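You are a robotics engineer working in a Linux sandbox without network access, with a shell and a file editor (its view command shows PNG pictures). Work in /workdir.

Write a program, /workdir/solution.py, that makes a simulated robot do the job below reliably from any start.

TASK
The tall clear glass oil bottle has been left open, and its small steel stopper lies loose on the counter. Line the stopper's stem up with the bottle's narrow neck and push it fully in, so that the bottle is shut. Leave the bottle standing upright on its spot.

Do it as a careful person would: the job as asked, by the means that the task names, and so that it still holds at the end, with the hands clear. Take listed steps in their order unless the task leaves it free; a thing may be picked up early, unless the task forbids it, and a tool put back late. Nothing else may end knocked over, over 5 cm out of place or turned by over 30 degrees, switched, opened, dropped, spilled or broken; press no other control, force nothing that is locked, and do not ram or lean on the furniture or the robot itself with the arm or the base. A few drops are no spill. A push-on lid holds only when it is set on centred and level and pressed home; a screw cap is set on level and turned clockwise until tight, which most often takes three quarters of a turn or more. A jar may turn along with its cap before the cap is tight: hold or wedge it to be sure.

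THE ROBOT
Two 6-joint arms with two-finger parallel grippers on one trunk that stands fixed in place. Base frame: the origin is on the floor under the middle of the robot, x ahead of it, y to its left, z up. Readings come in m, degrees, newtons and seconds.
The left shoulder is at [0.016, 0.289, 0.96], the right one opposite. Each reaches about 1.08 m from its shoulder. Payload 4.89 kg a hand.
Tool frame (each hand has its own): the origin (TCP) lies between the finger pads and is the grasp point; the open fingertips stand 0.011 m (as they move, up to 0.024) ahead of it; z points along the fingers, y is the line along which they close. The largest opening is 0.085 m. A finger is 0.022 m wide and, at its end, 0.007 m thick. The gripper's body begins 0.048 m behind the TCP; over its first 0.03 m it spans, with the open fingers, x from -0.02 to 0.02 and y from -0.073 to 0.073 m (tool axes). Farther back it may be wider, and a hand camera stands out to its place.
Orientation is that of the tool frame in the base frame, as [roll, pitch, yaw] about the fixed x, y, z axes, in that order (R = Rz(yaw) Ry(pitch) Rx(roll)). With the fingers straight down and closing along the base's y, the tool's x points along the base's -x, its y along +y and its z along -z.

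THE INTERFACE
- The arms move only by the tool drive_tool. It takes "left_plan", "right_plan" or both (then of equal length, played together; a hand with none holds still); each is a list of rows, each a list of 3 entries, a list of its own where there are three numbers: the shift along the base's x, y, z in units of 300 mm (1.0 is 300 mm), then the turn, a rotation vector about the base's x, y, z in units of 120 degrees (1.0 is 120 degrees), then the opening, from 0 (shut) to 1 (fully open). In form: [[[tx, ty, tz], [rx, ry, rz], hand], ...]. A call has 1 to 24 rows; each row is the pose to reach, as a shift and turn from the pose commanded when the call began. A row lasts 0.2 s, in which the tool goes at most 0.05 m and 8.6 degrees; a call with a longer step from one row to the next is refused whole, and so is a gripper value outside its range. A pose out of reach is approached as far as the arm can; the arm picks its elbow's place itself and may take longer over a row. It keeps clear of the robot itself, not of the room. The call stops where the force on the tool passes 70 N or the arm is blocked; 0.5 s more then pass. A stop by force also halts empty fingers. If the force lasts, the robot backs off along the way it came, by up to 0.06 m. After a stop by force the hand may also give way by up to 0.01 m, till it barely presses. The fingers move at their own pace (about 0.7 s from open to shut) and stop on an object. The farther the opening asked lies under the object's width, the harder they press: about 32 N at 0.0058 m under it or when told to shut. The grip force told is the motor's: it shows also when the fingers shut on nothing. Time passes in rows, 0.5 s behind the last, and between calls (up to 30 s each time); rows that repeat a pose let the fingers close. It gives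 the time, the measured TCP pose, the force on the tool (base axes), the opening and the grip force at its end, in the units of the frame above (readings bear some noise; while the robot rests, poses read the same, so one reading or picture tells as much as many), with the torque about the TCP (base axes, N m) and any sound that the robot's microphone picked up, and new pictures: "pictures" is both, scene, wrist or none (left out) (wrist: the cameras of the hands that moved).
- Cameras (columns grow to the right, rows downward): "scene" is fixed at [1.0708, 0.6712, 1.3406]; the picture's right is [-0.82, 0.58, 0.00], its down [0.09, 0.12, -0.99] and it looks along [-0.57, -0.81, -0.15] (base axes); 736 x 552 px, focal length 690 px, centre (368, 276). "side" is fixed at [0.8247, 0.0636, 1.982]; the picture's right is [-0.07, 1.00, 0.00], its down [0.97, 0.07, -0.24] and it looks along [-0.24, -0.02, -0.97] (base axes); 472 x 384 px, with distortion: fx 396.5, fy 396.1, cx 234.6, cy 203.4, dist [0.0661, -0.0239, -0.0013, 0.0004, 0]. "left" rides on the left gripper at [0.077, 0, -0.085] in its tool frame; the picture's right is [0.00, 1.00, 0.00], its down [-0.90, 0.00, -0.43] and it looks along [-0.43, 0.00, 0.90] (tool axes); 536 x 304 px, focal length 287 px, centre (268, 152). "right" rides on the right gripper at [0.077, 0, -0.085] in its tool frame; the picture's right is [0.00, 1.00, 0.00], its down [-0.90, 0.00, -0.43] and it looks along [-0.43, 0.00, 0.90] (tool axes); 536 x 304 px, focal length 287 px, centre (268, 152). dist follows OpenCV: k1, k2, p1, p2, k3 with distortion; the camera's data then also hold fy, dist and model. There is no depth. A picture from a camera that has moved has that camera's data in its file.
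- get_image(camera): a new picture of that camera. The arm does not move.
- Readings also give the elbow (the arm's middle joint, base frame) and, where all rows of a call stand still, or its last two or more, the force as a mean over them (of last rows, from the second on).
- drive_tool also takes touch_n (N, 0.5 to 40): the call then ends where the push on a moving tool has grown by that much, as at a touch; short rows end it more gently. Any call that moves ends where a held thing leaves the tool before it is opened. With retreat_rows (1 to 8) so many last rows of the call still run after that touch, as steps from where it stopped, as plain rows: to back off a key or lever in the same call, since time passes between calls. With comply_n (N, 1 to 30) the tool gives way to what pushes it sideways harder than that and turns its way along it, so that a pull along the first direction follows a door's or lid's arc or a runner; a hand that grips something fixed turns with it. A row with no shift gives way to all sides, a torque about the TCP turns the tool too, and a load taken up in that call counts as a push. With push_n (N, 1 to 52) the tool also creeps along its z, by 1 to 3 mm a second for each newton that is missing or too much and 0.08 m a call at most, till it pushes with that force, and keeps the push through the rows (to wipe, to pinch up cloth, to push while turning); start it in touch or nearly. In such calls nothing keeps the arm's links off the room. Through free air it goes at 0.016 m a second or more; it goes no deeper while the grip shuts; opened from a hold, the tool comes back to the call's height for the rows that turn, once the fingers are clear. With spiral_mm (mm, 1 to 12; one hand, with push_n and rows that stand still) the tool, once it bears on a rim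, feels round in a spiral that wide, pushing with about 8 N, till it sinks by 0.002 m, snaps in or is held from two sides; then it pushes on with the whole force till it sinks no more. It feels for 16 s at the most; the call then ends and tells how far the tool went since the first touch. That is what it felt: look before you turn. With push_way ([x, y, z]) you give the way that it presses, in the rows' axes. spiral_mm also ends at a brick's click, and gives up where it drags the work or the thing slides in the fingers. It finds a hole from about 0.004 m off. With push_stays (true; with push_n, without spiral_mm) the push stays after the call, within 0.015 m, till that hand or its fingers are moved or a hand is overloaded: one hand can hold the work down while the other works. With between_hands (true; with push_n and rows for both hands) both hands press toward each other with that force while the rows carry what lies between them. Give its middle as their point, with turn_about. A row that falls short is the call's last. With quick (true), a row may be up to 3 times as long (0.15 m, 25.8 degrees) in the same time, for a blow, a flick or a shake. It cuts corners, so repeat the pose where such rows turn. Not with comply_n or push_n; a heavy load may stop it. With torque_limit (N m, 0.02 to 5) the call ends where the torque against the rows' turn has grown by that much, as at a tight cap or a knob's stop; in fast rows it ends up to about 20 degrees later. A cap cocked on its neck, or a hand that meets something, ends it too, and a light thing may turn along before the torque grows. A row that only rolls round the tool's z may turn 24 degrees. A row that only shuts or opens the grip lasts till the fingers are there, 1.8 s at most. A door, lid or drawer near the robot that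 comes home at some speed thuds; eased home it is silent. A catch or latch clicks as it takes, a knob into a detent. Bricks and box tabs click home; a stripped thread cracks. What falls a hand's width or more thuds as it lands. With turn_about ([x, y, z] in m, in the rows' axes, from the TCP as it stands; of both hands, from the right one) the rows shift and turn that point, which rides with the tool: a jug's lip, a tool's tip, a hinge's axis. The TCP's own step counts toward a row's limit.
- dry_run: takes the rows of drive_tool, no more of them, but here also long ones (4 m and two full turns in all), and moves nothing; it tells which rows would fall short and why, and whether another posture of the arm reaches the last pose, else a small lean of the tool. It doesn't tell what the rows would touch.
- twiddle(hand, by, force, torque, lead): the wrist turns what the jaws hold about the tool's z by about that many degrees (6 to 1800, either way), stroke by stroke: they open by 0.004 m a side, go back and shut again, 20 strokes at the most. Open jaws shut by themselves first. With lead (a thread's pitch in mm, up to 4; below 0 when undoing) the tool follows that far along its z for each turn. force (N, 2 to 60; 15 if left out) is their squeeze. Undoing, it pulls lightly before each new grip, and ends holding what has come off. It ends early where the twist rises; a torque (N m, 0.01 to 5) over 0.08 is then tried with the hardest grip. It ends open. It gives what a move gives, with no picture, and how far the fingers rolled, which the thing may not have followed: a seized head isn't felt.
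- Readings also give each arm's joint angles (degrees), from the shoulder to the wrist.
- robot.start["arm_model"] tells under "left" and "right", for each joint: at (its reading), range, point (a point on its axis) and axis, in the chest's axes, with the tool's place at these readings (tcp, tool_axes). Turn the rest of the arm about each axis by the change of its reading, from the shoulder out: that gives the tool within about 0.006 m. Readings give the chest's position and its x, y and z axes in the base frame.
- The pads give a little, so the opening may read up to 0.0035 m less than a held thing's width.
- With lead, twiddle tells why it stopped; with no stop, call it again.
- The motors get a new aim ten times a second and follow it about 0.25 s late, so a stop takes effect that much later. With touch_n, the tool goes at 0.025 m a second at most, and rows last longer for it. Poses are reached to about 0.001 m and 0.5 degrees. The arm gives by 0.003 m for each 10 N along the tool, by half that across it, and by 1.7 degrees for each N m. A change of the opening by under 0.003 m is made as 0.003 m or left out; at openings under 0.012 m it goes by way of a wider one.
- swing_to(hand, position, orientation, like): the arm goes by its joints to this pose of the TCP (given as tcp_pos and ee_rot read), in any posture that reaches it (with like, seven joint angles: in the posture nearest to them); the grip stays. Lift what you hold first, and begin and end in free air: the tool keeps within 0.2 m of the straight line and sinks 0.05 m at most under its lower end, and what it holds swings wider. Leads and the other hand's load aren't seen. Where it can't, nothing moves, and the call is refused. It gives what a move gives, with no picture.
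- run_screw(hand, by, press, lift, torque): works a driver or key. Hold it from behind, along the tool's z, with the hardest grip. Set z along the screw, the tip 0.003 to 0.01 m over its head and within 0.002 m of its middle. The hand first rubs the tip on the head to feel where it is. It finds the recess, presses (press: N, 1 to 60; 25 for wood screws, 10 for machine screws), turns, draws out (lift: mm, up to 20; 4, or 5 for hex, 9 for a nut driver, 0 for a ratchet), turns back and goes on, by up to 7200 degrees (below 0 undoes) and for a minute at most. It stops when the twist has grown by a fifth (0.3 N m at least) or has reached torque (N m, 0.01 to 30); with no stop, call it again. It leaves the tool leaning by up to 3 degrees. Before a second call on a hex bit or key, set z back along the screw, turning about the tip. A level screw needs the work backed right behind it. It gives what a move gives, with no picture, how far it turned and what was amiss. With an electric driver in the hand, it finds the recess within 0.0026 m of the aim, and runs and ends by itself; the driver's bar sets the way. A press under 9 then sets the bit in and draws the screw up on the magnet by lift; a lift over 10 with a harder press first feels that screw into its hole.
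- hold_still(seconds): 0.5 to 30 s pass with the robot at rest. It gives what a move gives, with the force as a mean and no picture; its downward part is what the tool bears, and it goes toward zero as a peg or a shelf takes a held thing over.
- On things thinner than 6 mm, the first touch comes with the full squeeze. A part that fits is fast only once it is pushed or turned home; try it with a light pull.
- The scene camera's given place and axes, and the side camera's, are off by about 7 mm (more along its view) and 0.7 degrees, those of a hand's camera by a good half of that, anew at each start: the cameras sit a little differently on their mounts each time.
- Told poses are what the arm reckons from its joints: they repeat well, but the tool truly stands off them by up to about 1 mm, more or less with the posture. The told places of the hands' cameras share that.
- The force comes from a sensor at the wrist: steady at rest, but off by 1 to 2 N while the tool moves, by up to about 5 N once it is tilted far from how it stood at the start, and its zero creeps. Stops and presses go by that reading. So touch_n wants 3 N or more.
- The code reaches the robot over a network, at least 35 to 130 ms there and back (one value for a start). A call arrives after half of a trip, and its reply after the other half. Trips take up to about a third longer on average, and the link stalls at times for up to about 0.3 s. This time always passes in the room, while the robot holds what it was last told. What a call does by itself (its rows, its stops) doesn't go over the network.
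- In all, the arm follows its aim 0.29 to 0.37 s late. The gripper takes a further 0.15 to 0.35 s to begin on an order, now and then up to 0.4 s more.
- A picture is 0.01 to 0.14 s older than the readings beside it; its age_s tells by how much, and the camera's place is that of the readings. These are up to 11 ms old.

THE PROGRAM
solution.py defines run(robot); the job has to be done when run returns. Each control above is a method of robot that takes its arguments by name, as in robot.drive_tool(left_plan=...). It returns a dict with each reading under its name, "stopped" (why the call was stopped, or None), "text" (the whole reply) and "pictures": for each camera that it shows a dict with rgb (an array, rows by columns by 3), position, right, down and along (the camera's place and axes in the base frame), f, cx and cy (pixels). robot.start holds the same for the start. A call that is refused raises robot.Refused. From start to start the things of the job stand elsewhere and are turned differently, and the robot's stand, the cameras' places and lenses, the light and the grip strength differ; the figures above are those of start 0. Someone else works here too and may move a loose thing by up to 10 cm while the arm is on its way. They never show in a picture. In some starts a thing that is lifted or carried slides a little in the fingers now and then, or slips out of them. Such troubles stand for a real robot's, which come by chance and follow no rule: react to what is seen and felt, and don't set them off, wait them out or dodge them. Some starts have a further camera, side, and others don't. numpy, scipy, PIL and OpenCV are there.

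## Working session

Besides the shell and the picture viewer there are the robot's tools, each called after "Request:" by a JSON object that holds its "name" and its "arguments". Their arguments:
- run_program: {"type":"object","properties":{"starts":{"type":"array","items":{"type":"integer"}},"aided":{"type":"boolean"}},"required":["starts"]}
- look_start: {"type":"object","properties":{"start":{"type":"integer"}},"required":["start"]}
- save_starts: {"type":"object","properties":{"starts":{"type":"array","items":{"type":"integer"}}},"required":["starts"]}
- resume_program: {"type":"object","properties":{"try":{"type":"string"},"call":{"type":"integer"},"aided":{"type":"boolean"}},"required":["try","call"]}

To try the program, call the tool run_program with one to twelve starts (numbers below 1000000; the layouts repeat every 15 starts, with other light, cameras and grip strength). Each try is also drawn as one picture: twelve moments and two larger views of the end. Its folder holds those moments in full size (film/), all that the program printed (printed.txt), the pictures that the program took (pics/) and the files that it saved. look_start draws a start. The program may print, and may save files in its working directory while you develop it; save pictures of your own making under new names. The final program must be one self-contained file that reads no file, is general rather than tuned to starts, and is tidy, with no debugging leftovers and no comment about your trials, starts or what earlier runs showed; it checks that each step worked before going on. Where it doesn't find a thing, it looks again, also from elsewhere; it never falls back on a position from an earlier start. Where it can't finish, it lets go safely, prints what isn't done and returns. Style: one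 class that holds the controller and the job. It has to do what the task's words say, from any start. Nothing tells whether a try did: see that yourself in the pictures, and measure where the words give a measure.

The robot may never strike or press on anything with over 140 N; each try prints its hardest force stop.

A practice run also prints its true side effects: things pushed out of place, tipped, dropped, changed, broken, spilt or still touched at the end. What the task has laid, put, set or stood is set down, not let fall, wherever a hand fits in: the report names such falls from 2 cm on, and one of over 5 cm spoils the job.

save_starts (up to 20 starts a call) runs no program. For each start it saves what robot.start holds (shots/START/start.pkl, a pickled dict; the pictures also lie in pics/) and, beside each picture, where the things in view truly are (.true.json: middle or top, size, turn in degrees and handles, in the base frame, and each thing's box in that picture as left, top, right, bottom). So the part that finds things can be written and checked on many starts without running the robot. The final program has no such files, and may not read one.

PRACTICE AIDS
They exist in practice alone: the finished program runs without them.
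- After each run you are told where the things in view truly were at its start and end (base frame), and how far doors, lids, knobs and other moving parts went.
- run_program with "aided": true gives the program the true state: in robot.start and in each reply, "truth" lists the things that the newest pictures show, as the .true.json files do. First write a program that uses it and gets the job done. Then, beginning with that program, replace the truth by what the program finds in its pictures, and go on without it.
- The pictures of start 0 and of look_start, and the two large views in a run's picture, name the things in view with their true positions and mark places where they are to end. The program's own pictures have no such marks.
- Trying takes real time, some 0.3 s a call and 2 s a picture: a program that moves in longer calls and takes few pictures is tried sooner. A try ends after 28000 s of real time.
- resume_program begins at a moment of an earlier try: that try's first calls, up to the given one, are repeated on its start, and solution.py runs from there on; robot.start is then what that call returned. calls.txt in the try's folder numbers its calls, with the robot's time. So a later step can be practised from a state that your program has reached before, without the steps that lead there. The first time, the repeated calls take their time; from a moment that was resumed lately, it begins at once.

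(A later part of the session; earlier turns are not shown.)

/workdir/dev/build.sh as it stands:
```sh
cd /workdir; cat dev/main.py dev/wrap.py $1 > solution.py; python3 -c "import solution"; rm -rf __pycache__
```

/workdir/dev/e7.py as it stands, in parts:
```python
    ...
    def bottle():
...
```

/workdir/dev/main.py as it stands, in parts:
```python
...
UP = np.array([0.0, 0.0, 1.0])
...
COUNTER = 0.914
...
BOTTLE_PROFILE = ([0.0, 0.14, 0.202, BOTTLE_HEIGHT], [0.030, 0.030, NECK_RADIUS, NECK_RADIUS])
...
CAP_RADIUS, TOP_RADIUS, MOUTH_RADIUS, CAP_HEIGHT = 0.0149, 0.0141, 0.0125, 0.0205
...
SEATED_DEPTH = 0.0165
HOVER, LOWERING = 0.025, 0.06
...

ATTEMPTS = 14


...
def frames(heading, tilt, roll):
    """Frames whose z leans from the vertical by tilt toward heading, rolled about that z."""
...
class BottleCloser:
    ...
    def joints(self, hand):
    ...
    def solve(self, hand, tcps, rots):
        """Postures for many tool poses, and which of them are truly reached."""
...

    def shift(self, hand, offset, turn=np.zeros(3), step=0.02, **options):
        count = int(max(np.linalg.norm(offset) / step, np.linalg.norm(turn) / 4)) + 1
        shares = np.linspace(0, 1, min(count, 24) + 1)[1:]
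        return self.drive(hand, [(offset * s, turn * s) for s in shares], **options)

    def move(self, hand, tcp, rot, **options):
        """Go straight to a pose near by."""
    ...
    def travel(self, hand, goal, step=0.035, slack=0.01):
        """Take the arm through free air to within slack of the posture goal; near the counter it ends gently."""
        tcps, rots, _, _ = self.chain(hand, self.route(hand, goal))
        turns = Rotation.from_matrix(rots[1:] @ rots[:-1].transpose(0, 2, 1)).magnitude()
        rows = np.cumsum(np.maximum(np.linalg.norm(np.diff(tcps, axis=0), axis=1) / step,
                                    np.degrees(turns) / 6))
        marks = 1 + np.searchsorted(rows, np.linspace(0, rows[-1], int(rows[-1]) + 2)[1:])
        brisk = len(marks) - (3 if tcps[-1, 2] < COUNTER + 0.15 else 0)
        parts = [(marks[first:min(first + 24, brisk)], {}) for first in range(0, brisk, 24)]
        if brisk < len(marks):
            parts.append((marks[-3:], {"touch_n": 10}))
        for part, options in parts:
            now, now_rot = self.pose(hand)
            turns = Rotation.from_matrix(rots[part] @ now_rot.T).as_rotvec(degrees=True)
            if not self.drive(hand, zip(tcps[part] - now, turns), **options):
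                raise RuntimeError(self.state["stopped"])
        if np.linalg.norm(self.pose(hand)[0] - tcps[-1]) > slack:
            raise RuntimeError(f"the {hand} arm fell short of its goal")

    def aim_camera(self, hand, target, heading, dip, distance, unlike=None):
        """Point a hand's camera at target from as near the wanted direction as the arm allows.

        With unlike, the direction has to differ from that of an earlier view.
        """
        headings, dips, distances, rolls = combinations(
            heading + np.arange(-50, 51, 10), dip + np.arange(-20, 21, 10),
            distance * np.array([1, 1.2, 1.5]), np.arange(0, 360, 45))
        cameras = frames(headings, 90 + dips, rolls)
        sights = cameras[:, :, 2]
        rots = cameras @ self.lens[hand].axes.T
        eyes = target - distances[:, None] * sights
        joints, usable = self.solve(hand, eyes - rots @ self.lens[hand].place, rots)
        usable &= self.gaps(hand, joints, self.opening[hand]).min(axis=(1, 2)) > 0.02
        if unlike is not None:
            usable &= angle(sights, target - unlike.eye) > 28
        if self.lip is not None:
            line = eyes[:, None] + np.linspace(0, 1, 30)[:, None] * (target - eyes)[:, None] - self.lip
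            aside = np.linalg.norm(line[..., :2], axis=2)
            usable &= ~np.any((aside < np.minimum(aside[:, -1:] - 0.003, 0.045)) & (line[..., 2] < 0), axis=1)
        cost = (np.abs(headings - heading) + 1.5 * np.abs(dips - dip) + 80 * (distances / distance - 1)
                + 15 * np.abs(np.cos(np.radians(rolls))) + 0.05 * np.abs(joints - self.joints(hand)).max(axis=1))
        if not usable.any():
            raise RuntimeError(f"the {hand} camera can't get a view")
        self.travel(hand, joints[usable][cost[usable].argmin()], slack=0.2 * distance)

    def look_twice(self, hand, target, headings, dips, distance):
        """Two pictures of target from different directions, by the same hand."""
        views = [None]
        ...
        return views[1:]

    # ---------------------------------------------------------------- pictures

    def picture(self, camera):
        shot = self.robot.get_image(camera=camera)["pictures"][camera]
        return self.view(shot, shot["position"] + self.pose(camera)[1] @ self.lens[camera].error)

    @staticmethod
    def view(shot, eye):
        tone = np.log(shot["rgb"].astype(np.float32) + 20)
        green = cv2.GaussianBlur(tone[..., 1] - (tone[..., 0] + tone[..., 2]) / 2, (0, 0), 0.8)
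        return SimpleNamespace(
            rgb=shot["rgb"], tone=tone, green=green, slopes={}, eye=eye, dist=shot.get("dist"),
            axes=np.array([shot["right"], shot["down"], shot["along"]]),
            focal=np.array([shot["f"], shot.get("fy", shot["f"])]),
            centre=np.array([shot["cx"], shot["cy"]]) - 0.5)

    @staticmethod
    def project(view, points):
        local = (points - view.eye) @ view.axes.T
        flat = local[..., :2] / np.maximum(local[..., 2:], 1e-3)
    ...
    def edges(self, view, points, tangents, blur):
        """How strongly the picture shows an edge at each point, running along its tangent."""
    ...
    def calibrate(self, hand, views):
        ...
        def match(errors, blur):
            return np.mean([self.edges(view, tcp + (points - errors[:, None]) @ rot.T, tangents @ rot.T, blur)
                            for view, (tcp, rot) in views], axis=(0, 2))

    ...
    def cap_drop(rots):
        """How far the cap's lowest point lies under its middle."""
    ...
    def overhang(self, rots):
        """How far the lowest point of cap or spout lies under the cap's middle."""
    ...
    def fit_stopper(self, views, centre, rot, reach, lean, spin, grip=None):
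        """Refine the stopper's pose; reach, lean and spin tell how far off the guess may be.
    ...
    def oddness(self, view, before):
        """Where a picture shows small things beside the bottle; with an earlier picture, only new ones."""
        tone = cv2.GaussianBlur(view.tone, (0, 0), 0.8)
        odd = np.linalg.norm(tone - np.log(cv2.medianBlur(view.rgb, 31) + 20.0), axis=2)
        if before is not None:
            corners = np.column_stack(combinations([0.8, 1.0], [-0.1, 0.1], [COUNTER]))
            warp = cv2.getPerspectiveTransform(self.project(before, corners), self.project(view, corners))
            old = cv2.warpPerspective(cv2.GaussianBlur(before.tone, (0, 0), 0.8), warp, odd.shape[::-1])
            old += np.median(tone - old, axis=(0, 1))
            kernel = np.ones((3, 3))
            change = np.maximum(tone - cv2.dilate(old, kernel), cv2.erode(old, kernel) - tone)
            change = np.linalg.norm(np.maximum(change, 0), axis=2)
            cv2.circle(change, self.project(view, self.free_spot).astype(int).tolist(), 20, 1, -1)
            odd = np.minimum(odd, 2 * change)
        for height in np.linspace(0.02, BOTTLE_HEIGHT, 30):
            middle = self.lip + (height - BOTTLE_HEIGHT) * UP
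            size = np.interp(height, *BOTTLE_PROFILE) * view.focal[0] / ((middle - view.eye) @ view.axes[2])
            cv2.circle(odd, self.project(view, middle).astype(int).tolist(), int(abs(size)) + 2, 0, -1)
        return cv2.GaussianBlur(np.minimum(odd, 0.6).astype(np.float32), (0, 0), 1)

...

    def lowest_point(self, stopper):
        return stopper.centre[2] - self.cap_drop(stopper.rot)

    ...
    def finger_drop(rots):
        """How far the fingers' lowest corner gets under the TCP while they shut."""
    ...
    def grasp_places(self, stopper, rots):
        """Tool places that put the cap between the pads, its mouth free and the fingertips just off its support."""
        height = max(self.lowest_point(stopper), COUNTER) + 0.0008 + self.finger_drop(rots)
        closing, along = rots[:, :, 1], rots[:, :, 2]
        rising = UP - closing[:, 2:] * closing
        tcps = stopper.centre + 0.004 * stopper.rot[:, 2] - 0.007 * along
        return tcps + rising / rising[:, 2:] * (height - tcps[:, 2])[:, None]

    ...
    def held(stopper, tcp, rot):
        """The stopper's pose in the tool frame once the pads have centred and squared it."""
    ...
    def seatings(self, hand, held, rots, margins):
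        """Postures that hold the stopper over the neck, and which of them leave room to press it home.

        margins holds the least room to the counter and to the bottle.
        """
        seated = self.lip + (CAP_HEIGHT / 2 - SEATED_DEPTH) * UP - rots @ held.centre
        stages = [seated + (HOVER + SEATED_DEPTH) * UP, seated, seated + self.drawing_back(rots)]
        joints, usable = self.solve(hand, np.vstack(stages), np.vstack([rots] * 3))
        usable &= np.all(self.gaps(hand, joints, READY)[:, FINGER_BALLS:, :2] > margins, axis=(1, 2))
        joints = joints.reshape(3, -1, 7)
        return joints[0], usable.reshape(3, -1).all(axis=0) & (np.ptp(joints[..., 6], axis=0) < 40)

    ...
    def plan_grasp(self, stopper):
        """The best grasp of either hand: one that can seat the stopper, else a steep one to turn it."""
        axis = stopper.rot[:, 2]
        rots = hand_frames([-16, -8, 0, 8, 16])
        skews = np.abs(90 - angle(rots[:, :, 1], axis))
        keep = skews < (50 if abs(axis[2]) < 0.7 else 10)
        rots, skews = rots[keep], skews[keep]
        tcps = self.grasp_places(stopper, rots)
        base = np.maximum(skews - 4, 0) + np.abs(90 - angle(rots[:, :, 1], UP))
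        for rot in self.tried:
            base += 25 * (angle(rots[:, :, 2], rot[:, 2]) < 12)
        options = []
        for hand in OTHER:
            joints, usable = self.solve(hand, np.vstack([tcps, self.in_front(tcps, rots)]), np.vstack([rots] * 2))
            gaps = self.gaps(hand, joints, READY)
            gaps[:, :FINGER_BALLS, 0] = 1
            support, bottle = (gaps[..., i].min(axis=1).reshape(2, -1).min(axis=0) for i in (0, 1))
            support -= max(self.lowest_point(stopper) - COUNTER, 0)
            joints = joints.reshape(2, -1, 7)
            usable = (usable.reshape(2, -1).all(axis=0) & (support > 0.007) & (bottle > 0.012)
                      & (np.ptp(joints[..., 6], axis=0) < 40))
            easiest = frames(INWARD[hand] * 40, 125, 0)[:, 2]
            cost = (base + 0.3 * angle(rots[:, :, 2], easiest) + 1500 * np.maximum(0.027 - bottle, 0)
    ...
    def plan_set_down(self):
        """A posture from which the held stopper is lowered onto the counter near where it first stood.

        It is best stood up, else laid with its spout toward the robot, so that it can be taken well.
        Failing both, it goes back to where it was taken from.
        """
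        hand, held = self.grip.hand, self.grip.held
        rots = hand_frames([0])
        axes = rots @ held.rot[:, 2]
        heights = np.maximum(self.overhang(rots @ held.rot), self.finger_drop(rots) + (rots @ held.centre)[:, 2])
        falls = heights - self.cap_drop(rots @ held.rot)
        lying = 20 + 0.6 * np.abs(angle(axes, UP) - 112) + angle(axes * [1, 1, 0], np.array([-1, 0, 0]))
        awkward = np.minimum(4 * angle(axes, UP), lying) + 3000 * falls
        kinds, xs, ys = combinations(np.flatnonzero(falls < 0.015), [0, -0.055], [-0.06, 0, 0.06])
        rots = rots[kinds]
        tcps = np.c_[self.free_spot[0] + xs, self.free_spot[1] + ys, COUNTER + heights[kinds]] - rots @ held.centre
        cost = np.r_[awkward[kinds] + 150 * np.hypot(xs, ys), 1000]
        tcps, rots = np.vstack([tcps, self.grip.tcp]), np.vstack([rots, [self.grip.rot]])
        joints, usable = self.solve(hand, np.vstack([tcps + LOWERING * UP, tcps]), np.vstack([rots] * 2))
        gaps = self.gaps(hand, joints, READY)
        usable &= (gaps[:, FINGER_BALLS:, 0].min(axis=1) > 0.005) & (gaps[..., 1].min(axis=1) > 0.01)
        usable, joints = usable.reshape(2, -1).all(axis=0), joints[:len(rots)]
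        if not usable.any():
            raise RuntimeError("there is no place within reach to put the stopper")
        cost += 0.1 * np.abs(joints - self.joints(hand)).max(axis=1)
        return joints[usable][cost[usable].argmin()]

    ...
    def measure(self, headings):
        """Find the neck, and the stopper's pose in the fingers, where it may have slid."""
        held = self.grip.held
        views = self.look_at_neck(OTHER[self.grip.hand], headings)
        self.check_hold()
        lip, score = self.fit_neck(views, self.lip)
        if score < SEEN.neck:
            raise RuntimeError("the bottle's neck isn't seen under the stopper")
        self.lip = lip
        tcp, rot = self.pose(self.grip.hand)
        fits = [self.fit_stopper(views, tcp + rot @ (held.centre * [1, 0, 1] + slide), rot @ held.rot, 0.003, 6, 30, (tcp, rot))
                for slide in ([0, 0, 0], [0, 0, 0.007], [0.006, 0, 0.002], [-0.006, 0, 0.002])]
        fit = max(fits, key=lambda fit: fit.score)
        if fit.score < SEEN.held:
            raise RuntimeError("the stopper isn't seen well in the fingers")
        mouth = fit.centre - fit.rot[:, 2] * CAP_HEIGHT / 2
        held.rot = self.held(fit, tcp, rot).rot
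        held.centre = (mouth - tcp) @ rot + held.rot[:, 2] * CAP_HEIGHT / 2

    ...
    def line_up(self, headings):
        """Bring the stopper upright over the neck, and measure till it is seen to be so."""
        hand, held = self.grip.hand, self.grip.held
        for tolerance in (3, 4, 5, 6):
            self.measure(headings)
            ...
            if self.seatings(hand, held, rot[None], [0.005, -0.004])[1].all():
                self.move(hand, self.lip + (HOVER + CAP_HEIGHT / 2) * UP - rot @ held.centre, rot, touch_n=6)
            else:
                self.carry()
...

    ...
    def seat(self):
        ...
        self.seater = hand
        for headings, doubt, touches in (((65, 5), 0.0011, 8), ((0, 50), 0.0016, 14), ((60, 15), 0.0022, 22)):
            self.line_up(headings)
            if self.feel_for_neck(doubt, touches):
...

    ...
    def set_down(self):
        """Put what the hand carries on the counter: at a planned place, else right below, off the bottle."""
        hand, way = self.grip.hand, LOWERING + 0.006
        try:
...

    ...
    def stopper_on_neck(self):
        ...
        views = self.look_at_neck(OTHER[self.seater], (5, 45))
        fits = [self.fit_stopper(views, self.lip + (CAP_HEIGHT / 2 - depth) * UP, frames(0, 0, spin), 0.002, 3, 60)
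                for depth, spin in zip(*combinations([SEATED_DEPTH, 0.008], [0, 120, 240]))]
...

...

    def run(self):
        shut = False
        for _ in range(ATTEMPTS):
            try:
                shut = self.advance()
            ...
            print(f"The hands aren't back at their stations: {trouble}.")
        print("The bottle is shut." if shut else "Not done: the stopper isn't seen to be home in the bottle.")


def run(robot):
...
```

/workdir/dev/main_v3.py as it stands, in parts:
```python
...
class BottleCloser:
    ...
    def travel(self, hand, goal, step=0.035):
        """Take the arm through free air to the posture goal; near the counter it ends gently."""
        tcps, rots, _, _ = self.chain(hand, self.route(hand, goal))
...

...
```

```bash
cd /workdir; python3 - <<'EOF'
s=open('dev/main.py').read()
def rep(a,b):
    global s
    assert s.count(a)==1,(a,s.count(a))
    s=s.replace(a,b)
rep('''"""Take the arm through free air to within slack of the posture goal; near the counter it ends gently."""''',
    '''"""Take the arm through free air to the posture goal; near the counter it ends gently."""''')
rep('''            usable &= ~np.any((aside < np.minimum(aside[:, -1:] - 0.003, 0.045)) & (line[..., 2] < 0), axis=1)
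''','''            through_bottle = (aside < np.minimum(aside[:, -1:] - 0.003, 0.045)) & (line[..., 2] < 0)
            usable &= ~through_bottle.any(axis=1)
''')
rep('''        cost = (np.abs(headings - heading) + 1.5 * np.abs(dips - dip) + 80 * (distances / distance - 1)
                + 15 * np.abs(np.cos(np.radians(rolls))) + 0.05 * np.abs(joints - self.joints(hand)).max(axis=1))
        if not usable.any():
            raise RuntimeError(f"the {hand} camera can't get a view")
''','''        if not usable.any():
            raise RuntimeError(f"the {hand} camera can't get a view")
        cost = (np.abs(headings - heading) + 1.5 * np.abs(dips - dip) + 80 * (distances / distance - 1)
                + 15 * np.abs(np.cos(np.radians(rolls)))
                + 0.05 * np.abs(joints - self.joints(hand)).max(axis=1))
''')
rep('''            return np.mean([self.edges(view, tcp + (points - errors[:, None]) @ rot.T, tangents @ rot.T, blur)
''','''            shifted = points - errors[:, None]
            return np.mean([self.edges(view, tcp + shifted @ rot.T, tangents @ rot.T, blur)
''')
rep('''"""Tool places that put the cap between the pads, its mouth free and the fingertips just off its support."""''',
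    '''"""Tool places with the cap between the pads, its mouth free, and the tips just off its support."""''')
rep('''            joints, usable = self.solve(hand, np.vstack([tcps, self.in_front(tcps, rots)]), np.vstack([rots] * 2))
''','''            joints, usable = self.solve(hand, stages, np.vstack([rots] * 2))
''')
rep('''        tcps = self.grasp_places(stopper, rots)
        base =''','''        tcps = self.grasp_places(stopper, rots)
        stages = np.vstack([tcps, tcps - 0.052 * rots[:, :, 2] + 0.012 * UP])  # at the cap, and before it
        base =''')
rep('''    @staticmethod
    def in_front(tcps, rots):
        """The tool places from which the hand reaches in to grasps."""
        return tcps - 0.052 * rots[:, :, 2] + 0.012 * UP

''','')
rep('''        axes = rots @ held.rot[:, 2]
        heights = np.maximum(self.overhang(rots @ held.rot), self.finger_drop(rots) + (rots @ held.centre)[:, 2])
        falls = heights - self.cap_drop(rots @ held.rot)
''','''        turned, offsets = rots @ held.rot, rots @ held.centre
        axes = turned[:, :, 2]
        heights = np.maximum(self.overhang(turned), self.finger_drop(rots) + offsets[:, 2])
        falls = heights - self.cap_drop(turned)
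''')
rep('''        rots = rots[kinds]
        tcps = np.c_[self.free_spot[0] + xs, self.free_spot[1] + ys, COUNTER + heights[kinds]] - rots @ held.centre
        cost = np.r_[awkward[kinds] + 150 * np.hypot(xs, ys), 1000]
        tcps, rots = np.vstack([tcps, self.grip.tcp]), np.vstack([rots, [self.grip.rot]])
''','''        places = np.c_[self.free_spot[0] + xs, self.free_spot[1] + ys, COUNTER + heights[kinds]]
        tcps = np.vstack([places - offsets[kinds], self.grip.tcp])
        rots = np.vstack([rots[kinds], [self.grip.rot]])
        cost = np.r_[awkward[kinds] + 150 * np.hypot(xs, ys), 1000]
''')
rep('''        fits = [self.fit_stopper(views, tcp + rot @ (held.centre * [1, 0, 1] + slide), rot @ held.rot, 0.003, 6, 30, (tcp, rot))
                for slide in ([0, 0, 0], [0, 0, 0.007], [0.006, 0, 0.002], [-0.006, 0, 0.002])]
''','''        slides = np.array([[0, 0, 0], [0, 0, 0.007], [0.006, 0, 0.002], [-0.006, 0, 0.002]])
        fits = [self.fit_stopper(views, centre, rot @ held.rot, 0.003, 6, 30, grip=(tcp, rot))
                for centre in tcp + (held.centre * [1, 0, 1] + slides) @ rot.T]
''')
rep('''                self.move(hand, self.lip + (HOVER + CAP_HEIGHT / 2) * UP - rot @ held.centre, rot, touch_n=6)
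''','''                self.move(hand, self.cap_place(-HOVER) - rot @ held.centre, rot, touch_n=6)
''')
rep('''        seated = self.lip + (CAP_HEIGHT / 2 - SEATED_DEPTH) * UP - rots @ held.centre
''','''        seated = self.cap_place(SEATED_DEPTH) - rots @ held.centre
''')
rep('''self.fit_stopper(views, self.lip + (CAP_HEIGHT / 2 - depth) * UP, frames(0, 0, spin), 0.002, 3, 60)''',
    '''self.fit_stopper(views, self.cap_place(depth), frames(0, 0, spin), 0.002, 3, 60)''')
rep('''    def lowest_point(self, stopper):
''','''    def cap_place(self, depth):
        """The middle of the cap when it stands so deep over the bottle's lip."""
        return self.lip + (CAP_HEIGHT / 2 - depth) * UP

    def lowest_point(self, stopper):
''')
rep('''        for headings, doubt, touches in (((65, 5), 0.0011, 8), ((0, 50), 0.0016, 14), ((60, 15), 0.0022, 22)):
''','''        for headings, doubt, touches in SEATING_ROUNDS:
''')
rep('''ATTEMPTS = 14
''','''# Each round of seating: the headings of its two views, the doubt about the neck's place, the most touches.
SEATING_ROUNDS = (((65, 5), 0.0011, 8), ((0, 50), 0.0016, 14), ((60, 15), 0.0022, 22))
ATTEMPTS = 14
''')
rep('''"""Put what the hand carries on the counter: at a planned place, else right below, off the bottle."""''',
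    '''"""Put what the hand carries on the counter: at a planned place, else below it, off the bottle."""''')
rep('''        print("The bottle is shut." if shut else "Not done: the stopper isn't seen to be home in the bottle.")''',
    '''        print("The bottle is shut." if shut else "Not done: the stopper isn't seen to be home on the neck.")''')
rep('''            size = np.interp(height, *BOTTLE_PROFILE) * view.focal[0] / ((middle - view.eye) @ view.axes[2])
            cv2.circle(odd, self.project(view, middle).astype(int).tolist(), int(abs(size)) + 2, 0, -1)
''','''            depth = max((middle - view.eye) @ view.axes[2], 0.05)
            size = np.interp(height, *BOTTLE_PROFILE) * view.focal[0] / depth
            cv2.circle(odd, self.project(view, middle).astype(int).tolist(), int(size) + 2, 0, -1)
''')
rep('''    def run(self):
        shut = False
''','''    def run(self):
        """Work till the bottle is seen to be shut or no attempt is left; then take the hands away."""
        shut = False
''')
rep('''    def shift(self, hand, offset, turn=np.zeros(3), step=0.02, **options):
''','''    def shift(self, hand, offset, turn=np.zeros(3), step=0.02, **options):
        """Go straight by offset and turn; tell whether the move ran to its end."""
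''')
rep('''    def view(shot, eye):
''','''    def view(shot, eye):
        """A picture made ready for matching, with the camera that took it from eye."""
''')
open('dev/main.py','w').write(s)
EOF
awk 'length>108{print FILENAME":"NR": "length": "$0}' dev/main.py; grep -n "in_front" dev/main.py; python3 dev/t_plan.py | cut -c1-120 | head -3; python3 dev/t_regrasp.py 3 | head -4;  sed -n '/def plan_set_down/,/the steps/p' dev/main.py; sh dev/build.sh dev/e9.py
```

```text
0 [ 0.85 -0.07] [0.89 0.12] left -40 40 3.8 [ 31.05  76.72 293.06] [ 18.  43.   0.  79. 170.  73. 166.] seat -45 [  2.  
1 [ 0.9  -0.07] [0.95 0.02] left -35 40 22.9 [ 31.04  17.22 299.83] [ 18.  48.   0.  69. 166.  77. 169.] seat -40 [ 11. 
2 [ 0.85 -0.07] [0.88 0.16] left -40 40 3.8 [ 31.05  96.33 293.06] [ 18.  43.   0.  79. 170.  73. 166.] seat -45 [ -1.  
3 -50 R(84,61,sk6)
3 -20 l(-25,55,sk5) ->[0.85,-0.13,hd-95,t105] R(80,50,sk5)
3 0 l(-5,50,sk5) ->[0.84,-0.13,hd-95,t105] R(80,50,sk5)
3 20 r(20,75,sk0) ->[0.85,-0.13,hd-180,t125] L(-5,40,sk5)
    def plan_set_down(self):
        """A posture from which the held stopper is lowered onto the counter near where it first stood.

        It is best stood up, else laid with its spout toward the robot, so that it can be taken well.
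        Failing both, it goes back to where it was taken from.
        """
        hand, held = self.grip.hand, self.grip.held
        rots = hand_frames([0])
        turned, offsets = rots @ held.rot, rots @ held.centre
        axes = turned[:, :, 2]
        heights = np.maximum(self.overhang(turned), self.finger_drop(rots) + offsets[:, 2])
        falls = heights - self.cap_drop(turned)
        lying = 20 + 0.6 * np.abs(angle(axes, UP) - 112) + angle(axes * [1, 1, 0], np.array([-1, 0, 0]))
        awkward = np.minimum(4 * angle(axes, UP), lying) + 3000 * falls
        kinds, xs, ys = combinations(np.flatnonzero(falls < 0.015), [0, -0.055], [-0.06, 0, 0.06])
        places = np.c_[self.free_spot[0] + xs, self.free_spot[1] + ys, COUNTER + heights[kinds]]
        tcps = np.vstack([places - offsets[kinds], self.grip.tcp])
        rots = np.vstack([rots[kinds], [self.grip.rot]])
        cost = np.r_[awkward[kinds] + 150 * np.hypot(xs, ys), 1000]
        joints, usable = self.solve(hand, np.vstack([tcps + LOWERING * UP, tcps]), np.vstack([rots] * 2))
        gaps = self.gaps(hand, joints, READY)
        usable &= (gaps[:, FINGER_BALLS:, 0].min(axis=1) > 0.005) & (gaps[..., 1].min(axis=1) > 0.01)
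        usable, joints = usable.reshape(2, -1).all(axis=0), joints[:len(rots)]
        if not usable.any():
            raise RuntimeError("there is no place within reach to put the stopper")
        cost += 0.1 * np.abs(joints - self.joints(hand)).max(axis=1)
        return joints[usable][cost[usable].argmin()]

    # ---------------------------------------------------------------- the stepsTraceback (most recent call last):
  File "/workdir/dev/t_regrasp.py", line 22, in <module>
    print(k,hd,*o,flush=True)
    ~~~~~^^^^^^^^^^^^^^^^^^^^
BrokenPipeError: [Errno 32] Broken pipe
Exception ignored on flushing sys.stdout:
BrokenPipeError: [Errno 32] Broken pipe
```

Request:
{"name": "run_program", "arguments": {"starts": [42,43,44,46,47,48,49,50,51,52], "aided": true}}

```text
start 42: the program ran to its end; ended at 158 s after 72 calls; force stops 0; side effects: none; picture: runs/027_start42/film.png
truly, at the start (base frame, m): glass oil bottle middle [0.905, 0.188, 1.048], turned 83.0 degrees
truly, at the end (base frame, m): glass oil bottle middle [0.905, 0.188, 1.048], turned 83.0 degrees; oil bottle stopper middle [0.905, 0.188, 1.197], turned -166.0 degrees
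truly, parts that move: cutlery drawer slides from 0 (shut) to 420 (open) mm: 0 at the start, 0 to 0 on the way, 0 at the end; kitchen scale tare button slides from 0 (shut) to 2 (open) mm: -0 at the start, -0 to -0 on the way, -0 at the end; linen drawer slides from 0 (shut) to 420 (open) mm: 0 at the start, 0 to 0 on the way, 0 at the end
Trying again: TEST drop.
landed [0.868, 0.062, 0.946] 0
The bottle is shut.

start 43: the program ran to its end; ended at 205 s after 98 calls; force stops 0; side effects: none; picture: runs/027_start43/film.png
truly, at the start (base frame, m): glass oil bottle middle [0.938, 0.022, 1.048], turned 90.0 degrees
truly, at the end (base frame, m): glass oil bottle middle [0.938, 0.022, 1.048], turned 90.0 degrees; oil bottle stopper middle [0.938, 0.022, 1.197], turned 56.0 degrees
truly, parts that move: cutlery drawer slides from 0 (shut) to 420 (open) mm: 0 at the start, 0 to 0 on the way, 0 at the end; kitchen scale tare button slides from 0 (shut) to 2 (open) mm: -0 at the start, -0 to -0 on the way, -0 at the end; linen drawer slides from 0 (shut) to 420 (open) mm: 0 at the start, 0 to 0 on the way, 0 at the end
Trying again: TEST drop.
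landed [0.913, 0.175, 0.946] 0
The bottle is shut.

start 44: the program ran to its end; ended at 431 s after 182 calls; force stops 0; side effects: none; picture: runs/027_start44/film.png
truly, at the start (base frame, m): glass oil bottle middle [0.891, 0.068, 1.048], turned 17.0 degrees
truly, at the end (base frame, m): glass oil bottle middle [0.891, 0.068, 1.048], turned 17.0 degrees; oil bottle stopper middle [0.891, 0.068, 1.197], turned 58.0 degrees
truly, parts that move: cutlery drawer slides from 0 (shut) to 420 (open) mm: 0 at the start, 0 to 0 on the way, 0 at the end; kitchen scale tare button slides from 0 (shut) to 2 (open) mm: -0 at the start, -0 to -0 on the way, -0 at the end; dial turns from 0 (shut) to 355 (open) degrees: 0 at the start, 0 to 0 on the way, 0 at the end; mixing drawer slides from 0 (shut) to 420 (open) mm: 0 at the start, 0 to 0 on the way, 0 at the end
Trying again: TEST drop.
landed [1.036, -0.088, 0.936] 75
No close view: the left camera can't get a view.
Trying again: the fingers don't hold the stopper by its cap.
Giving up: the stopper isn't seen within reach.
Not done: the stopper isn't seen to be home on the neck.

start 46: the program ran to its end; ended at 494 s after 184 calls; force stops 0; side effects: none; picture: runs/027_start46/film.png
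truly, at the start (base frame, m): glass oil bottle middle [0.95, 0.02, 1.048], turned -42.0 degrees
truly, at the end (base frame, m): glass oil bottle middle [0.95, 0.02, 1.048], turned -42.0 degrees
truly, parts that move: cutlery drawer slides from 0 (shut) to 420 (open) mm: 0 at the start, 0 to 0 on the way, 0 at the end; kitchen scale tare button slides from 0 (shut) to 2 (open) mm: -0 at the start, -0 to -0 on the way, -0 at the end
Trying again: TEST drop.
landed [0.905, 0.039, 0.922] 116
Trying again: neither hand can reach the stopper.
Trying again: neither hand can reach the stopper.
Trying again: neither hand can reach the stopper.
Trying again: neither hand can reach the stopper.
Trying again: neither hand can reach the stopper.
Trying again: neither hand can reach the stopper.
Trying again: neither hand can reach the stopper.
Trying again: neither hand can reach the stopper.
Trying again: neither hand can reach the stopper.
Trying again: neither hand can reach the stopper.
Trying again: neither hand can reach the stopper.
Trying again: neither hand can reach the stopper.
Trying again: neither hand can reach the stopper.
Not done: the stopper isn't seen to be home on the neck.

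start 47: the program ran to its end; ended at 146 s after 69 calls; force stops 0; side effects: none; picture: runs/027_start47/film.png
truly, at the start (base frame, m): glass oil bottle middle [0.877, 0.16, 1.048], turned 86.0 degrees
truly, at the end (base frame, m): glass oil bottle middle [0.877, 0.16, 1.048], turned 86.0 degrees; oil bottle stopper middle [0.877, 0.16, 1.197], turned -141.0 degrees
truly, parts that move: cutlery drawer slides from 0 (shut) to 420 (open) mm: 0 at the start, 0 to 0 on the way, 0 at the end; kitchen scale tare button slides from 0 (shut) to 2 (open) mm: -0 at the start, -0 to -0 on the way, -0 at the end
Trying again: TEST drop.
landed [0.773, -0.144, 0.922] 116
The bottle is shut.

start 48: the program ran to its end; ended at 208 s after 94 calls; force stops 0; side effects: none; picture: runs/027_start48/film.png
truly, at the start (base frame, m): glass oil bottle middle [0.915, 0.135, 1.048], turned 110.0 degrees
truly, at the end (base frame, m): glass oil bottle middle [0.915, 0.135, 1.048], turned 110.0 degrees; oil bottle stopper middle [0.915, 0.135, 1.197], turned -77.0 degrees
truly, parts that move: cutlery drawer slides from 0 (shut) to 420 (open) mm: 0 at the start, 0 to 0 on the way, 0 at the end; kitchen scale tare button slides from 0 (shut) to 2 (open) mm: -0 at the start, -0 to -0 on the way, -0 at the end; linen drawer slides from 0 (shut) to 420 (open) mm: 0 at the start, 0 to 0 on the way, 0 at the end; pantry drawer slides from 0 (shut) to 420 (open) mm: 0 at the start, 0 to 0 on the way, 0 at the end
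Trying again: TEST drop.
landed [0.976, -0.231, 0.928] 95
Trying again: the stopper can't be stood on the neck from this grasp.
The bottle is shut.

start 49: the program ran to its end; ended at 147 s after 65 calls; force stops 0; side effects: none; picture: runs/027_start49/film.png
truly, at the start (base frame, m): glass oil bottle middle [0.923, 0.187, 1.048], turned -172.0 degrees
truly, at the end (base frame, m): glass oil bottle middle [0.923, 0.187, 1.048], turned -172.0 degrees; oil bottle stopper middle [0.923, 0.187, 1.197], turned -34.0 degrees
truly, parts that move: cutlery drawer slides from 0 (shut) to 420 (open) mm: 0 at the start, 0 to 0 on the way, 0 at the end; kitchen scale tare button slides from 0 (shut) to 2 (open) mm: -0 at the start, -0 to -0 on the way, -0 at the end; linen drawer slides from 0 (shut) to 420 (open) mm: 0 at the start, 0 to 0 on the way, 0 at the end; pantry drawer slides from 0 (shut) to 420 (open) mm: 0 at the start, 0 to 0 on the way, 0 at the end
Trying again: TEST drop.
landed [0.88, -0.2, 0.922] 116
The bottle is shut.

start 50: the program ran to its end; ended at 314 s after 129 calls; force stops 0; side effects: oil bottle/cap on the floor; picture: runs/027_start50/film.png
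truly, at the start (base frame, m): glass oil bottle middle [0.874, 0.131, 1.048], turned 131.0 degrees
truly, at the end (base frame, m): glass oil bottle middle [0.874, 0.131, 1.048], turned 131.0 degrees
truly, parts that move: cutlery drawer slides from 0 (shut) to 420 (open) mm: 0 at the start, 0 to 0 on the way, -0 at the end; kitchen scale tare button slides from 0 (shut) to 2 (open) mm: -0 at the start, -0 to -0 on the way, -0 at the end; pantry drawer slides from 0 (shut) to 420 (open) mm: 0 at the start, 0 to 0 on the way, 0 at the end; dial turns from 0 (shut) to 355 (open) degrees: 0 at the start, 0 to 0 on the way, 0 at the end; mixing drawer slides from 0 (shut) to 420 (open) mm: 0 at the start, 0 to 0 on the way, 0 at the end
Trying again: TEST drop.
landed [0.841, -0.137, 0.929] 90
Trying again: stopped in row 9 (left hand): the held thing left the tool; the commanded pose is now the measured one.
Giving up: the stopper isn't seen within reach.
Not done: the stopper isn't seen to be home on the neck.

start 51: the program ran to its end; ended at 258 s after 146 calls; force stops 0; side effects: none; picture: runs/027_start51/film.png
truly, at the start (base frame, m): glass oil bottle middle [0.927, 0.078, 1.048], turned -116.0 degrees
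truly, at the end (base frame, m): glass oil bottle middle [0.927, 0.078, 1.048], turned -117.0 degrees; oil bottle stopper middle [0.927, 0.078, 1.197], turned 72.0 degrees
truly, parts that move: cutlery drawer slides from 0 (shut) to 420 (open) mm: 0 at the start, 0 to 0 on the way, 0 at the end; kitchen scale tare button slides from 0 (shut) to 2 (open) mm: -0 at the start, -0 to -0 on the way, -0 at the end
Trying again: stopped in row 7 (left hand): the held thing left the tool; the commanded pose is now the measured one.
landed [0.936, -0.011, 0.925] 105
The bottle is shut.

start 52: the program ran to its end; ended at 264 s after 111 calls; force stops 0; side effects: none; picture: runs/027_start52/film.png
truly, at the start (base frame, m): glass oil bottle middle [0.892, 0.182, 1.048], turned -16.0 degrees
truly, at the end (base frame, m): glass oil bottle middle [0.892, 0.182, 1.048], turned -16.0 degrees; oil bottle stopper middle [0.892, 0.182, 1.197], turned -112.0 degrees
truly, parts that move: cutlery drawer slides from 0 (shut) to 420 (open) mm: 0 at the start, 0 to 0 on the way, 0 at the end; kitchen scale tare button slides from 0 (shut) to 2 (open) mm: -0 at the start, -0 to -0 on the way, -0 at the end; pantry drawer slides from 0 (shut) to 420 (open) mm: 0 at the start, 0 to 0 on the way, 0 at the end
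Trying again: TEST drop.
landed [0.97, -0.235, 0.933] 81
Trying again: the hand met something on its way to the stopper.
Trying again: the fingers don't hold the stopper by its cap.
The bottle is shut.
```

```bash
cd /workdir; python3 dev/st.py 'runs/027_*' | cut -c1-250; grep -n "out of reach\|blocked" runs/027_*/log.txt | cut -c1-300;  grep -v "^ drive" runs/027_start44/log.txt | awk '/^pick/{n++} n>=1' | grep -v "^pic \|^fit_st\|^find_bottle" | cut -c1-200 | head -50
```

```text
027_start42 S0.40 a0.50 S0.41 a0.59 n2.2 h0.65 n2.1 h0.62 P2 N0.55/17.0
027_start43 S0.44 a0.50 S0.45 a0.54 n2.0 h0.64 n2.0 h0.61 P8! n2.2 h0.60 P3 N0.71/14.9
027_start44 S0.43 a0.46 S0.46 a0.61 x:pick down S0.54 a0.40 n2.3 h0.63 P1 N0.35- S0.28 S0.20 S0.18 S0.12 S0.30 S0.25
027_start46 S0.41 a0.54 S0.64 x:plan_grasp S0.62 x:plan_grasp S0.63 x:plan_grasp S0.64 x:plan_grasp S0.63 x:plan_grasp S0.60 x:plan_grasp S0.60 x:plan_grasp S0.60 x:plan_grasp S0.62 x:plan_grasp S0.61 x:plan_grasp S0.64 x:plan_grasp S0.64 x:plan_gras
027_start47 S0.48 a0.50 S0.69 a0.48 n2.3 h0.59 P3 N0.68/16.7
027_start48 S0.50 a0.51 S0.49 a0.44 x:carry down S0.43 a0.52 n2.5 h0.71 P2 N0.76/15.0
027_start49 S0.48 a0.47 S0.61 a0.61 n3.1 h0.57 P1 N0.80/16.6
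027_start50 S0.47 a0.51 S0.54 a0.51 SLIP SLIP x:carry S0.21 S0.18 S0.23 S0.19 S0.24 S0.21
027_start51 S0.53 a0.55 SLIP S0.63 a0.64 n2.5 h0.53 n2.2 h0.59 P8! n2.7 h0.59 P14! n2.5 h0.58 P13 N0.80/15.8
027_start52 S0.42 a0.51 S0.59 a0.54 x:pick S0.57 a0.59 x:pick down S0.53 a0.50 n2.5 h0.57 P1 N0.77/17.1
pick ({centre=[ 0.85   -0.0698  0.9249] rot=z[-0.004  0.021  1.   ] score=0.4092} {hand=left tcp=[ 0.8459 -0.0662  0.939 ] rot=z[ 0.587 -0.492 -0.643] before=[ 18.  43.   0.  79. 170.  73. 166.] cost=
likeliest_spot ((v7 v8) [ 0.8718 -0.0018  1.0534] ()) -> [ 1.052 -0.112  0.929]  [0.1s]
true_stopper ((v10 v11) ({centre=[ 1.0492 -0.1107  0.9282] rot=z[-0.342  0.94   0.002] score=0.4329} {centre=[ 1.0466 -0.1119  0.9304] rot=z[-0.308  0.951  0.031] score=0.411} {centre=[ 1.0375 -0.108 
search_stopper ((v10 v11) [ 1.052 -0.112  0.929]) -> {centre=[ 1.0492 -0.1107  0.9282] rot=z[-0.342  0.94   0.002] score=0.4329}  [7.7s]
plan_grasp ({centre=[ 1.0492 -0.1107  0.9282] rot=z[-0.342  0.94   0.002] score=0.4329}) -> {hand=right tcp=[ 1.0413 -0.1098  0.9463] rot=z[ 0.425  0.598 -0.68 ] before=[  0.  64.   0.  32. 128.  53. 
locate_again (right {centre=[ 1.0492 -0.1107  0.9282] rot=z[-0.342  0.94   0.002] score=0.4329}) -> {centre=[ 1.0489 -0.1095  0.9294] rot=z[-0.406  0.913  0.05 ] score=0.6054}  [0.2s]
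pick RAISED the fingers don't hold the stopper by its cap
follow_bottle (left) -> None  [0.0s]
plan_set_down () -> [15. 56.  0. 25. 81. 90. 15.]  [1.0s]
set_down () -> None  [1.1s]
likeliest_spot ((v14 v15) [ 0.8716 -0.0017  1.0534] ()) -> [ 0.844 -0.068  0.929]  [0.1s]
true_stopper ((v16 v17) ({centre=[ 0.8439 -0.0684  0.9313] rot=z[-0.86  -0.509  0.031] score=0.4581} {centre=[ 0.8485 -0.0649  0.933 ] rot=z[-0.664 -0.649 -0.372] score=0.443} {centre=[ 0.8438 -0.0683
search_stopper ((v16 v17) [ 0.844 -0.068  0.929]) -> {centre=[ 0.8439 -0.0684  0.9313] rot=z[-0.86  -0.509  0.031] score=0.4581}  [7.1s]
plan_grasp ({centre=[ 0.8439 -0.0684  0.9313] rot=z[-0.86  -0.509  0.031] score=0.4581}) -> {hand=left tcp=[ 0.837  -0.0724  0.9428] rot=z[ 0.497  0.287 -0.819] before=[  33.   57.    0.   36.  111.  
locate_again (left {centre=[ 0.8439 -0.0684  0.9313] rot=z[-0.86  -0.509  0.031] score=0.4581}) -> {centre=[ 0.8461 -0.0673  0.9297] rot=z[-0.8   -0.595 -0.08 ] score=0.3985}  [0.2s]
pick ({centre=[ 0.8439 -0.0684  0.9313] rot=z[-0.86  -0.509  0.031] score=0.4581} {hand=left tcp=[ 0.837  -0.0724  0.9428] rot=z[ 0.497  0.287 -0.819] before=[  33.   57.    0.   36.  111.  121. -121.
follow_bottle (right) -> None  [0.7s]
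carry () -> None  [1.4s]
fit_neck ((v22 v23) [0.8937 0.0675 1.182 ]) -> ([0.891  0.0678 1.1821] 2.268)  [0.2s]
measure ((65 5)) -> None  [2.1s]
line_up ((65 5)) -> None  [2.1s]
feel_for_neck (0.0011 8) -> True  [0.1s]
press () -> None  [0.0s]
true_stopper ((v24 v25) ({centre=[0.8894 0.0661 1.176 ] rot=z[-0.008 -0.085  0.996] score=0.386} {centre=[0.8894 0.0661 1.176 ] rot=z[-0.008 -0.084  0.996] score=0.3486} {centre=[0.8895 0.066  1.176 ]
stopper_on_neck () -> None  [2.8s]
likeliest_spot ((v26 v27) [ 0.8714 -0.0016  1.0534] ()) -> [0.968 0.236 0.946]  [0.1s]
true_stopper ((v28 v29) ({centre=[0.9786 0.2452 0.945 ] rot=z[-0.132 -0.91  -0.392] score=0.3351} {centre=[0.9821 0.2405 0.9337] rot=z[ 0.985 -0.025  0.17 ] score=0.3248} {centre=[0.9843 0.2396 0.9357
search_stopper ((v28 v29) [0.968 0.236 0.946]) -> None  [7.0s]
likeliest_spot ((v30 v31) [ 0.8716 -0.0016  1.0534] ([0.968 0.236 0.946])) -> [1.004 0.108 0.946]  [0.1s]
true_stopper ((v32 v33) ({centre=[1.0163 0.0888 0.9468] rot=z[0.992 0.025 0.125] score=0.2799} {centre=[1.0157 0.0925 0.9548] rot=z[-0.989 -0.008 -0.145] score=0.3029} {centre=[1.0154 0.093  0.9553] r
search_stopper ((v32 v33) [1.004 0.108 0.946]) -> None  [7.0s]
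likeliest_spot ((v34 v35) [0.87  0.    0.934] ([0.968 0.236 0.946] [1.004 0.108 0.946])) -> [ 1.    -0.148  0.929]  [0.1s]
true_stopper ((v36 v37) ({centre=[ 0.9801 -0.158   0.9503] rot=z[-0.115 -0.77  -0.628] score=0.2736} {centre=[ 0.9858 -0.16    0.9333] rot=z[-0.215 -0.853 -0.475] score=0.2605} {centre=[ 0.9787 -0.12 
search_stopper ((v36 v37) [ 1.    -0.148  0.929]) -> None  [6.3s]
likeliest_spot ((v38 v39) [ 0.87  -0.3    0.934] ([0.968 0.236 0.946] [1.004 0.108 0.946] [ 1.    -0.148  0.929])) -> [ 0.688 -0.176  0.929]  [0.1s]
true_stopper ((v40 v41) ({centre=[ 0.6657 -0.1423  0.9348] rot=z[ 0.673  0.676 -0.299] score=0.3041} {centre=[ 0.6724 -0.1669  0.9283] rot=z[ 0.563  0.805 -0.188] score=0.3004} {centre=[ 0.6621 -0.144
search_stopper ((v40 v41) [ 0.688 -0.176  0.929]) -> None  [7.4s]
likeliest_spot ((v42 v43) [0.87  0.3   0.934] ([0.968 0.236 0.946] [1.004 0.108 0.946] [ 1.    -0.148  0.929] [ 0.688 -0.176  0.929])) -> [0.98  0.384 0.929]  [0.1s]
true_stopper ((v44 v45) ({centre=[1.0062 0.4047 0.9589] rot=z[0.964 0.007 0.267] score=0.2607} {centre=[0.987  0.4013 0.9274] rot=z[ 0.589  0.792 -0.16 ] score=0.2426} {centre=[0.9855 0.3963 0.9395] r
search_stopper ((v44 v45) [0.98  0.384 0.929]) -> None  [7.3s]
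likeliest_spot ((v46 v47) [ 0.8716 -0.0016  1.0534] ([0.968 0.236 0.946] [1.004 0.108 0.946] [ 1.    -0.148  0.929] [ 0.688 -0.176  0.929] [0.98  0.384 0.929])) -> [1.02  0.06  0.929]  [0.1s]
true_stopper ((v48 v49) ({centre=[0.9919 0.0373 0.9356] rot=z[ 0.897 -0.333 -0.29 ] score=0.317} {centre=[0.9934 0.0655 0.9415] rot=z[ 0.803 -0.424 -0.419] score=0.2767} {centre=[0.9928 0.0849 0.9397]
search_stopper ((v48 v49) [1.02  0.06  0.929]) -> None  [6.8s]
```

```bash
cd /workdir; cat dev/t_on.py; python3 dev/t_on.py runs/027_start44 runs/027_start42 runs/027_start47
```

```text
from off import *
ims=[];L=[]
for r in sorted(sum([glob.glob(p) for p in sys.argv[1:]],[])):
    ev=events(r); n=len(glob.glob(r+'/v0*.pkl')); lip=None
    for name,a,res in ev:
        if name=='fit_neck': lip=res[0]
    if ev[-1][0]=='stopper_on_neck' and ev[-1][2]:
        st=NS(ev[-1][2]); V=[lv(r,n-2),lv(r,n-1)]
        for v in V:
            P=J.outline(v.eye,st.centre[None],st.rot[None])[0][0][J.in_sight(v.eye,st.centre,st.rot,None)]
            ims.append(crop(v,st.centre+.01*UP,55,3,P)); L.append(f'{r[-3:]} {st.score:.2f} {st.depth*1e3:.1f}')
        print(r,lip*1e3,st.centre*1e3,V[0].truth['oil bottle stopper']['centre'])
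save('dev/z.png',mont(ims,6,300,300,L))Traceback (most recent call last):
  File "/workdir/dev/t_on.py", line 11, in <module>
    ims.append(crop(v,st.centre+.01*UP,55,3,P)); L.append(f'{r[-3:]} {st.score:.2f} {st.depth*1e3:.1f}')
                                                                                     ^^^^^^^^
AttributeError: 'types.SimpleNamespace' object has no attribute 'depth'
```

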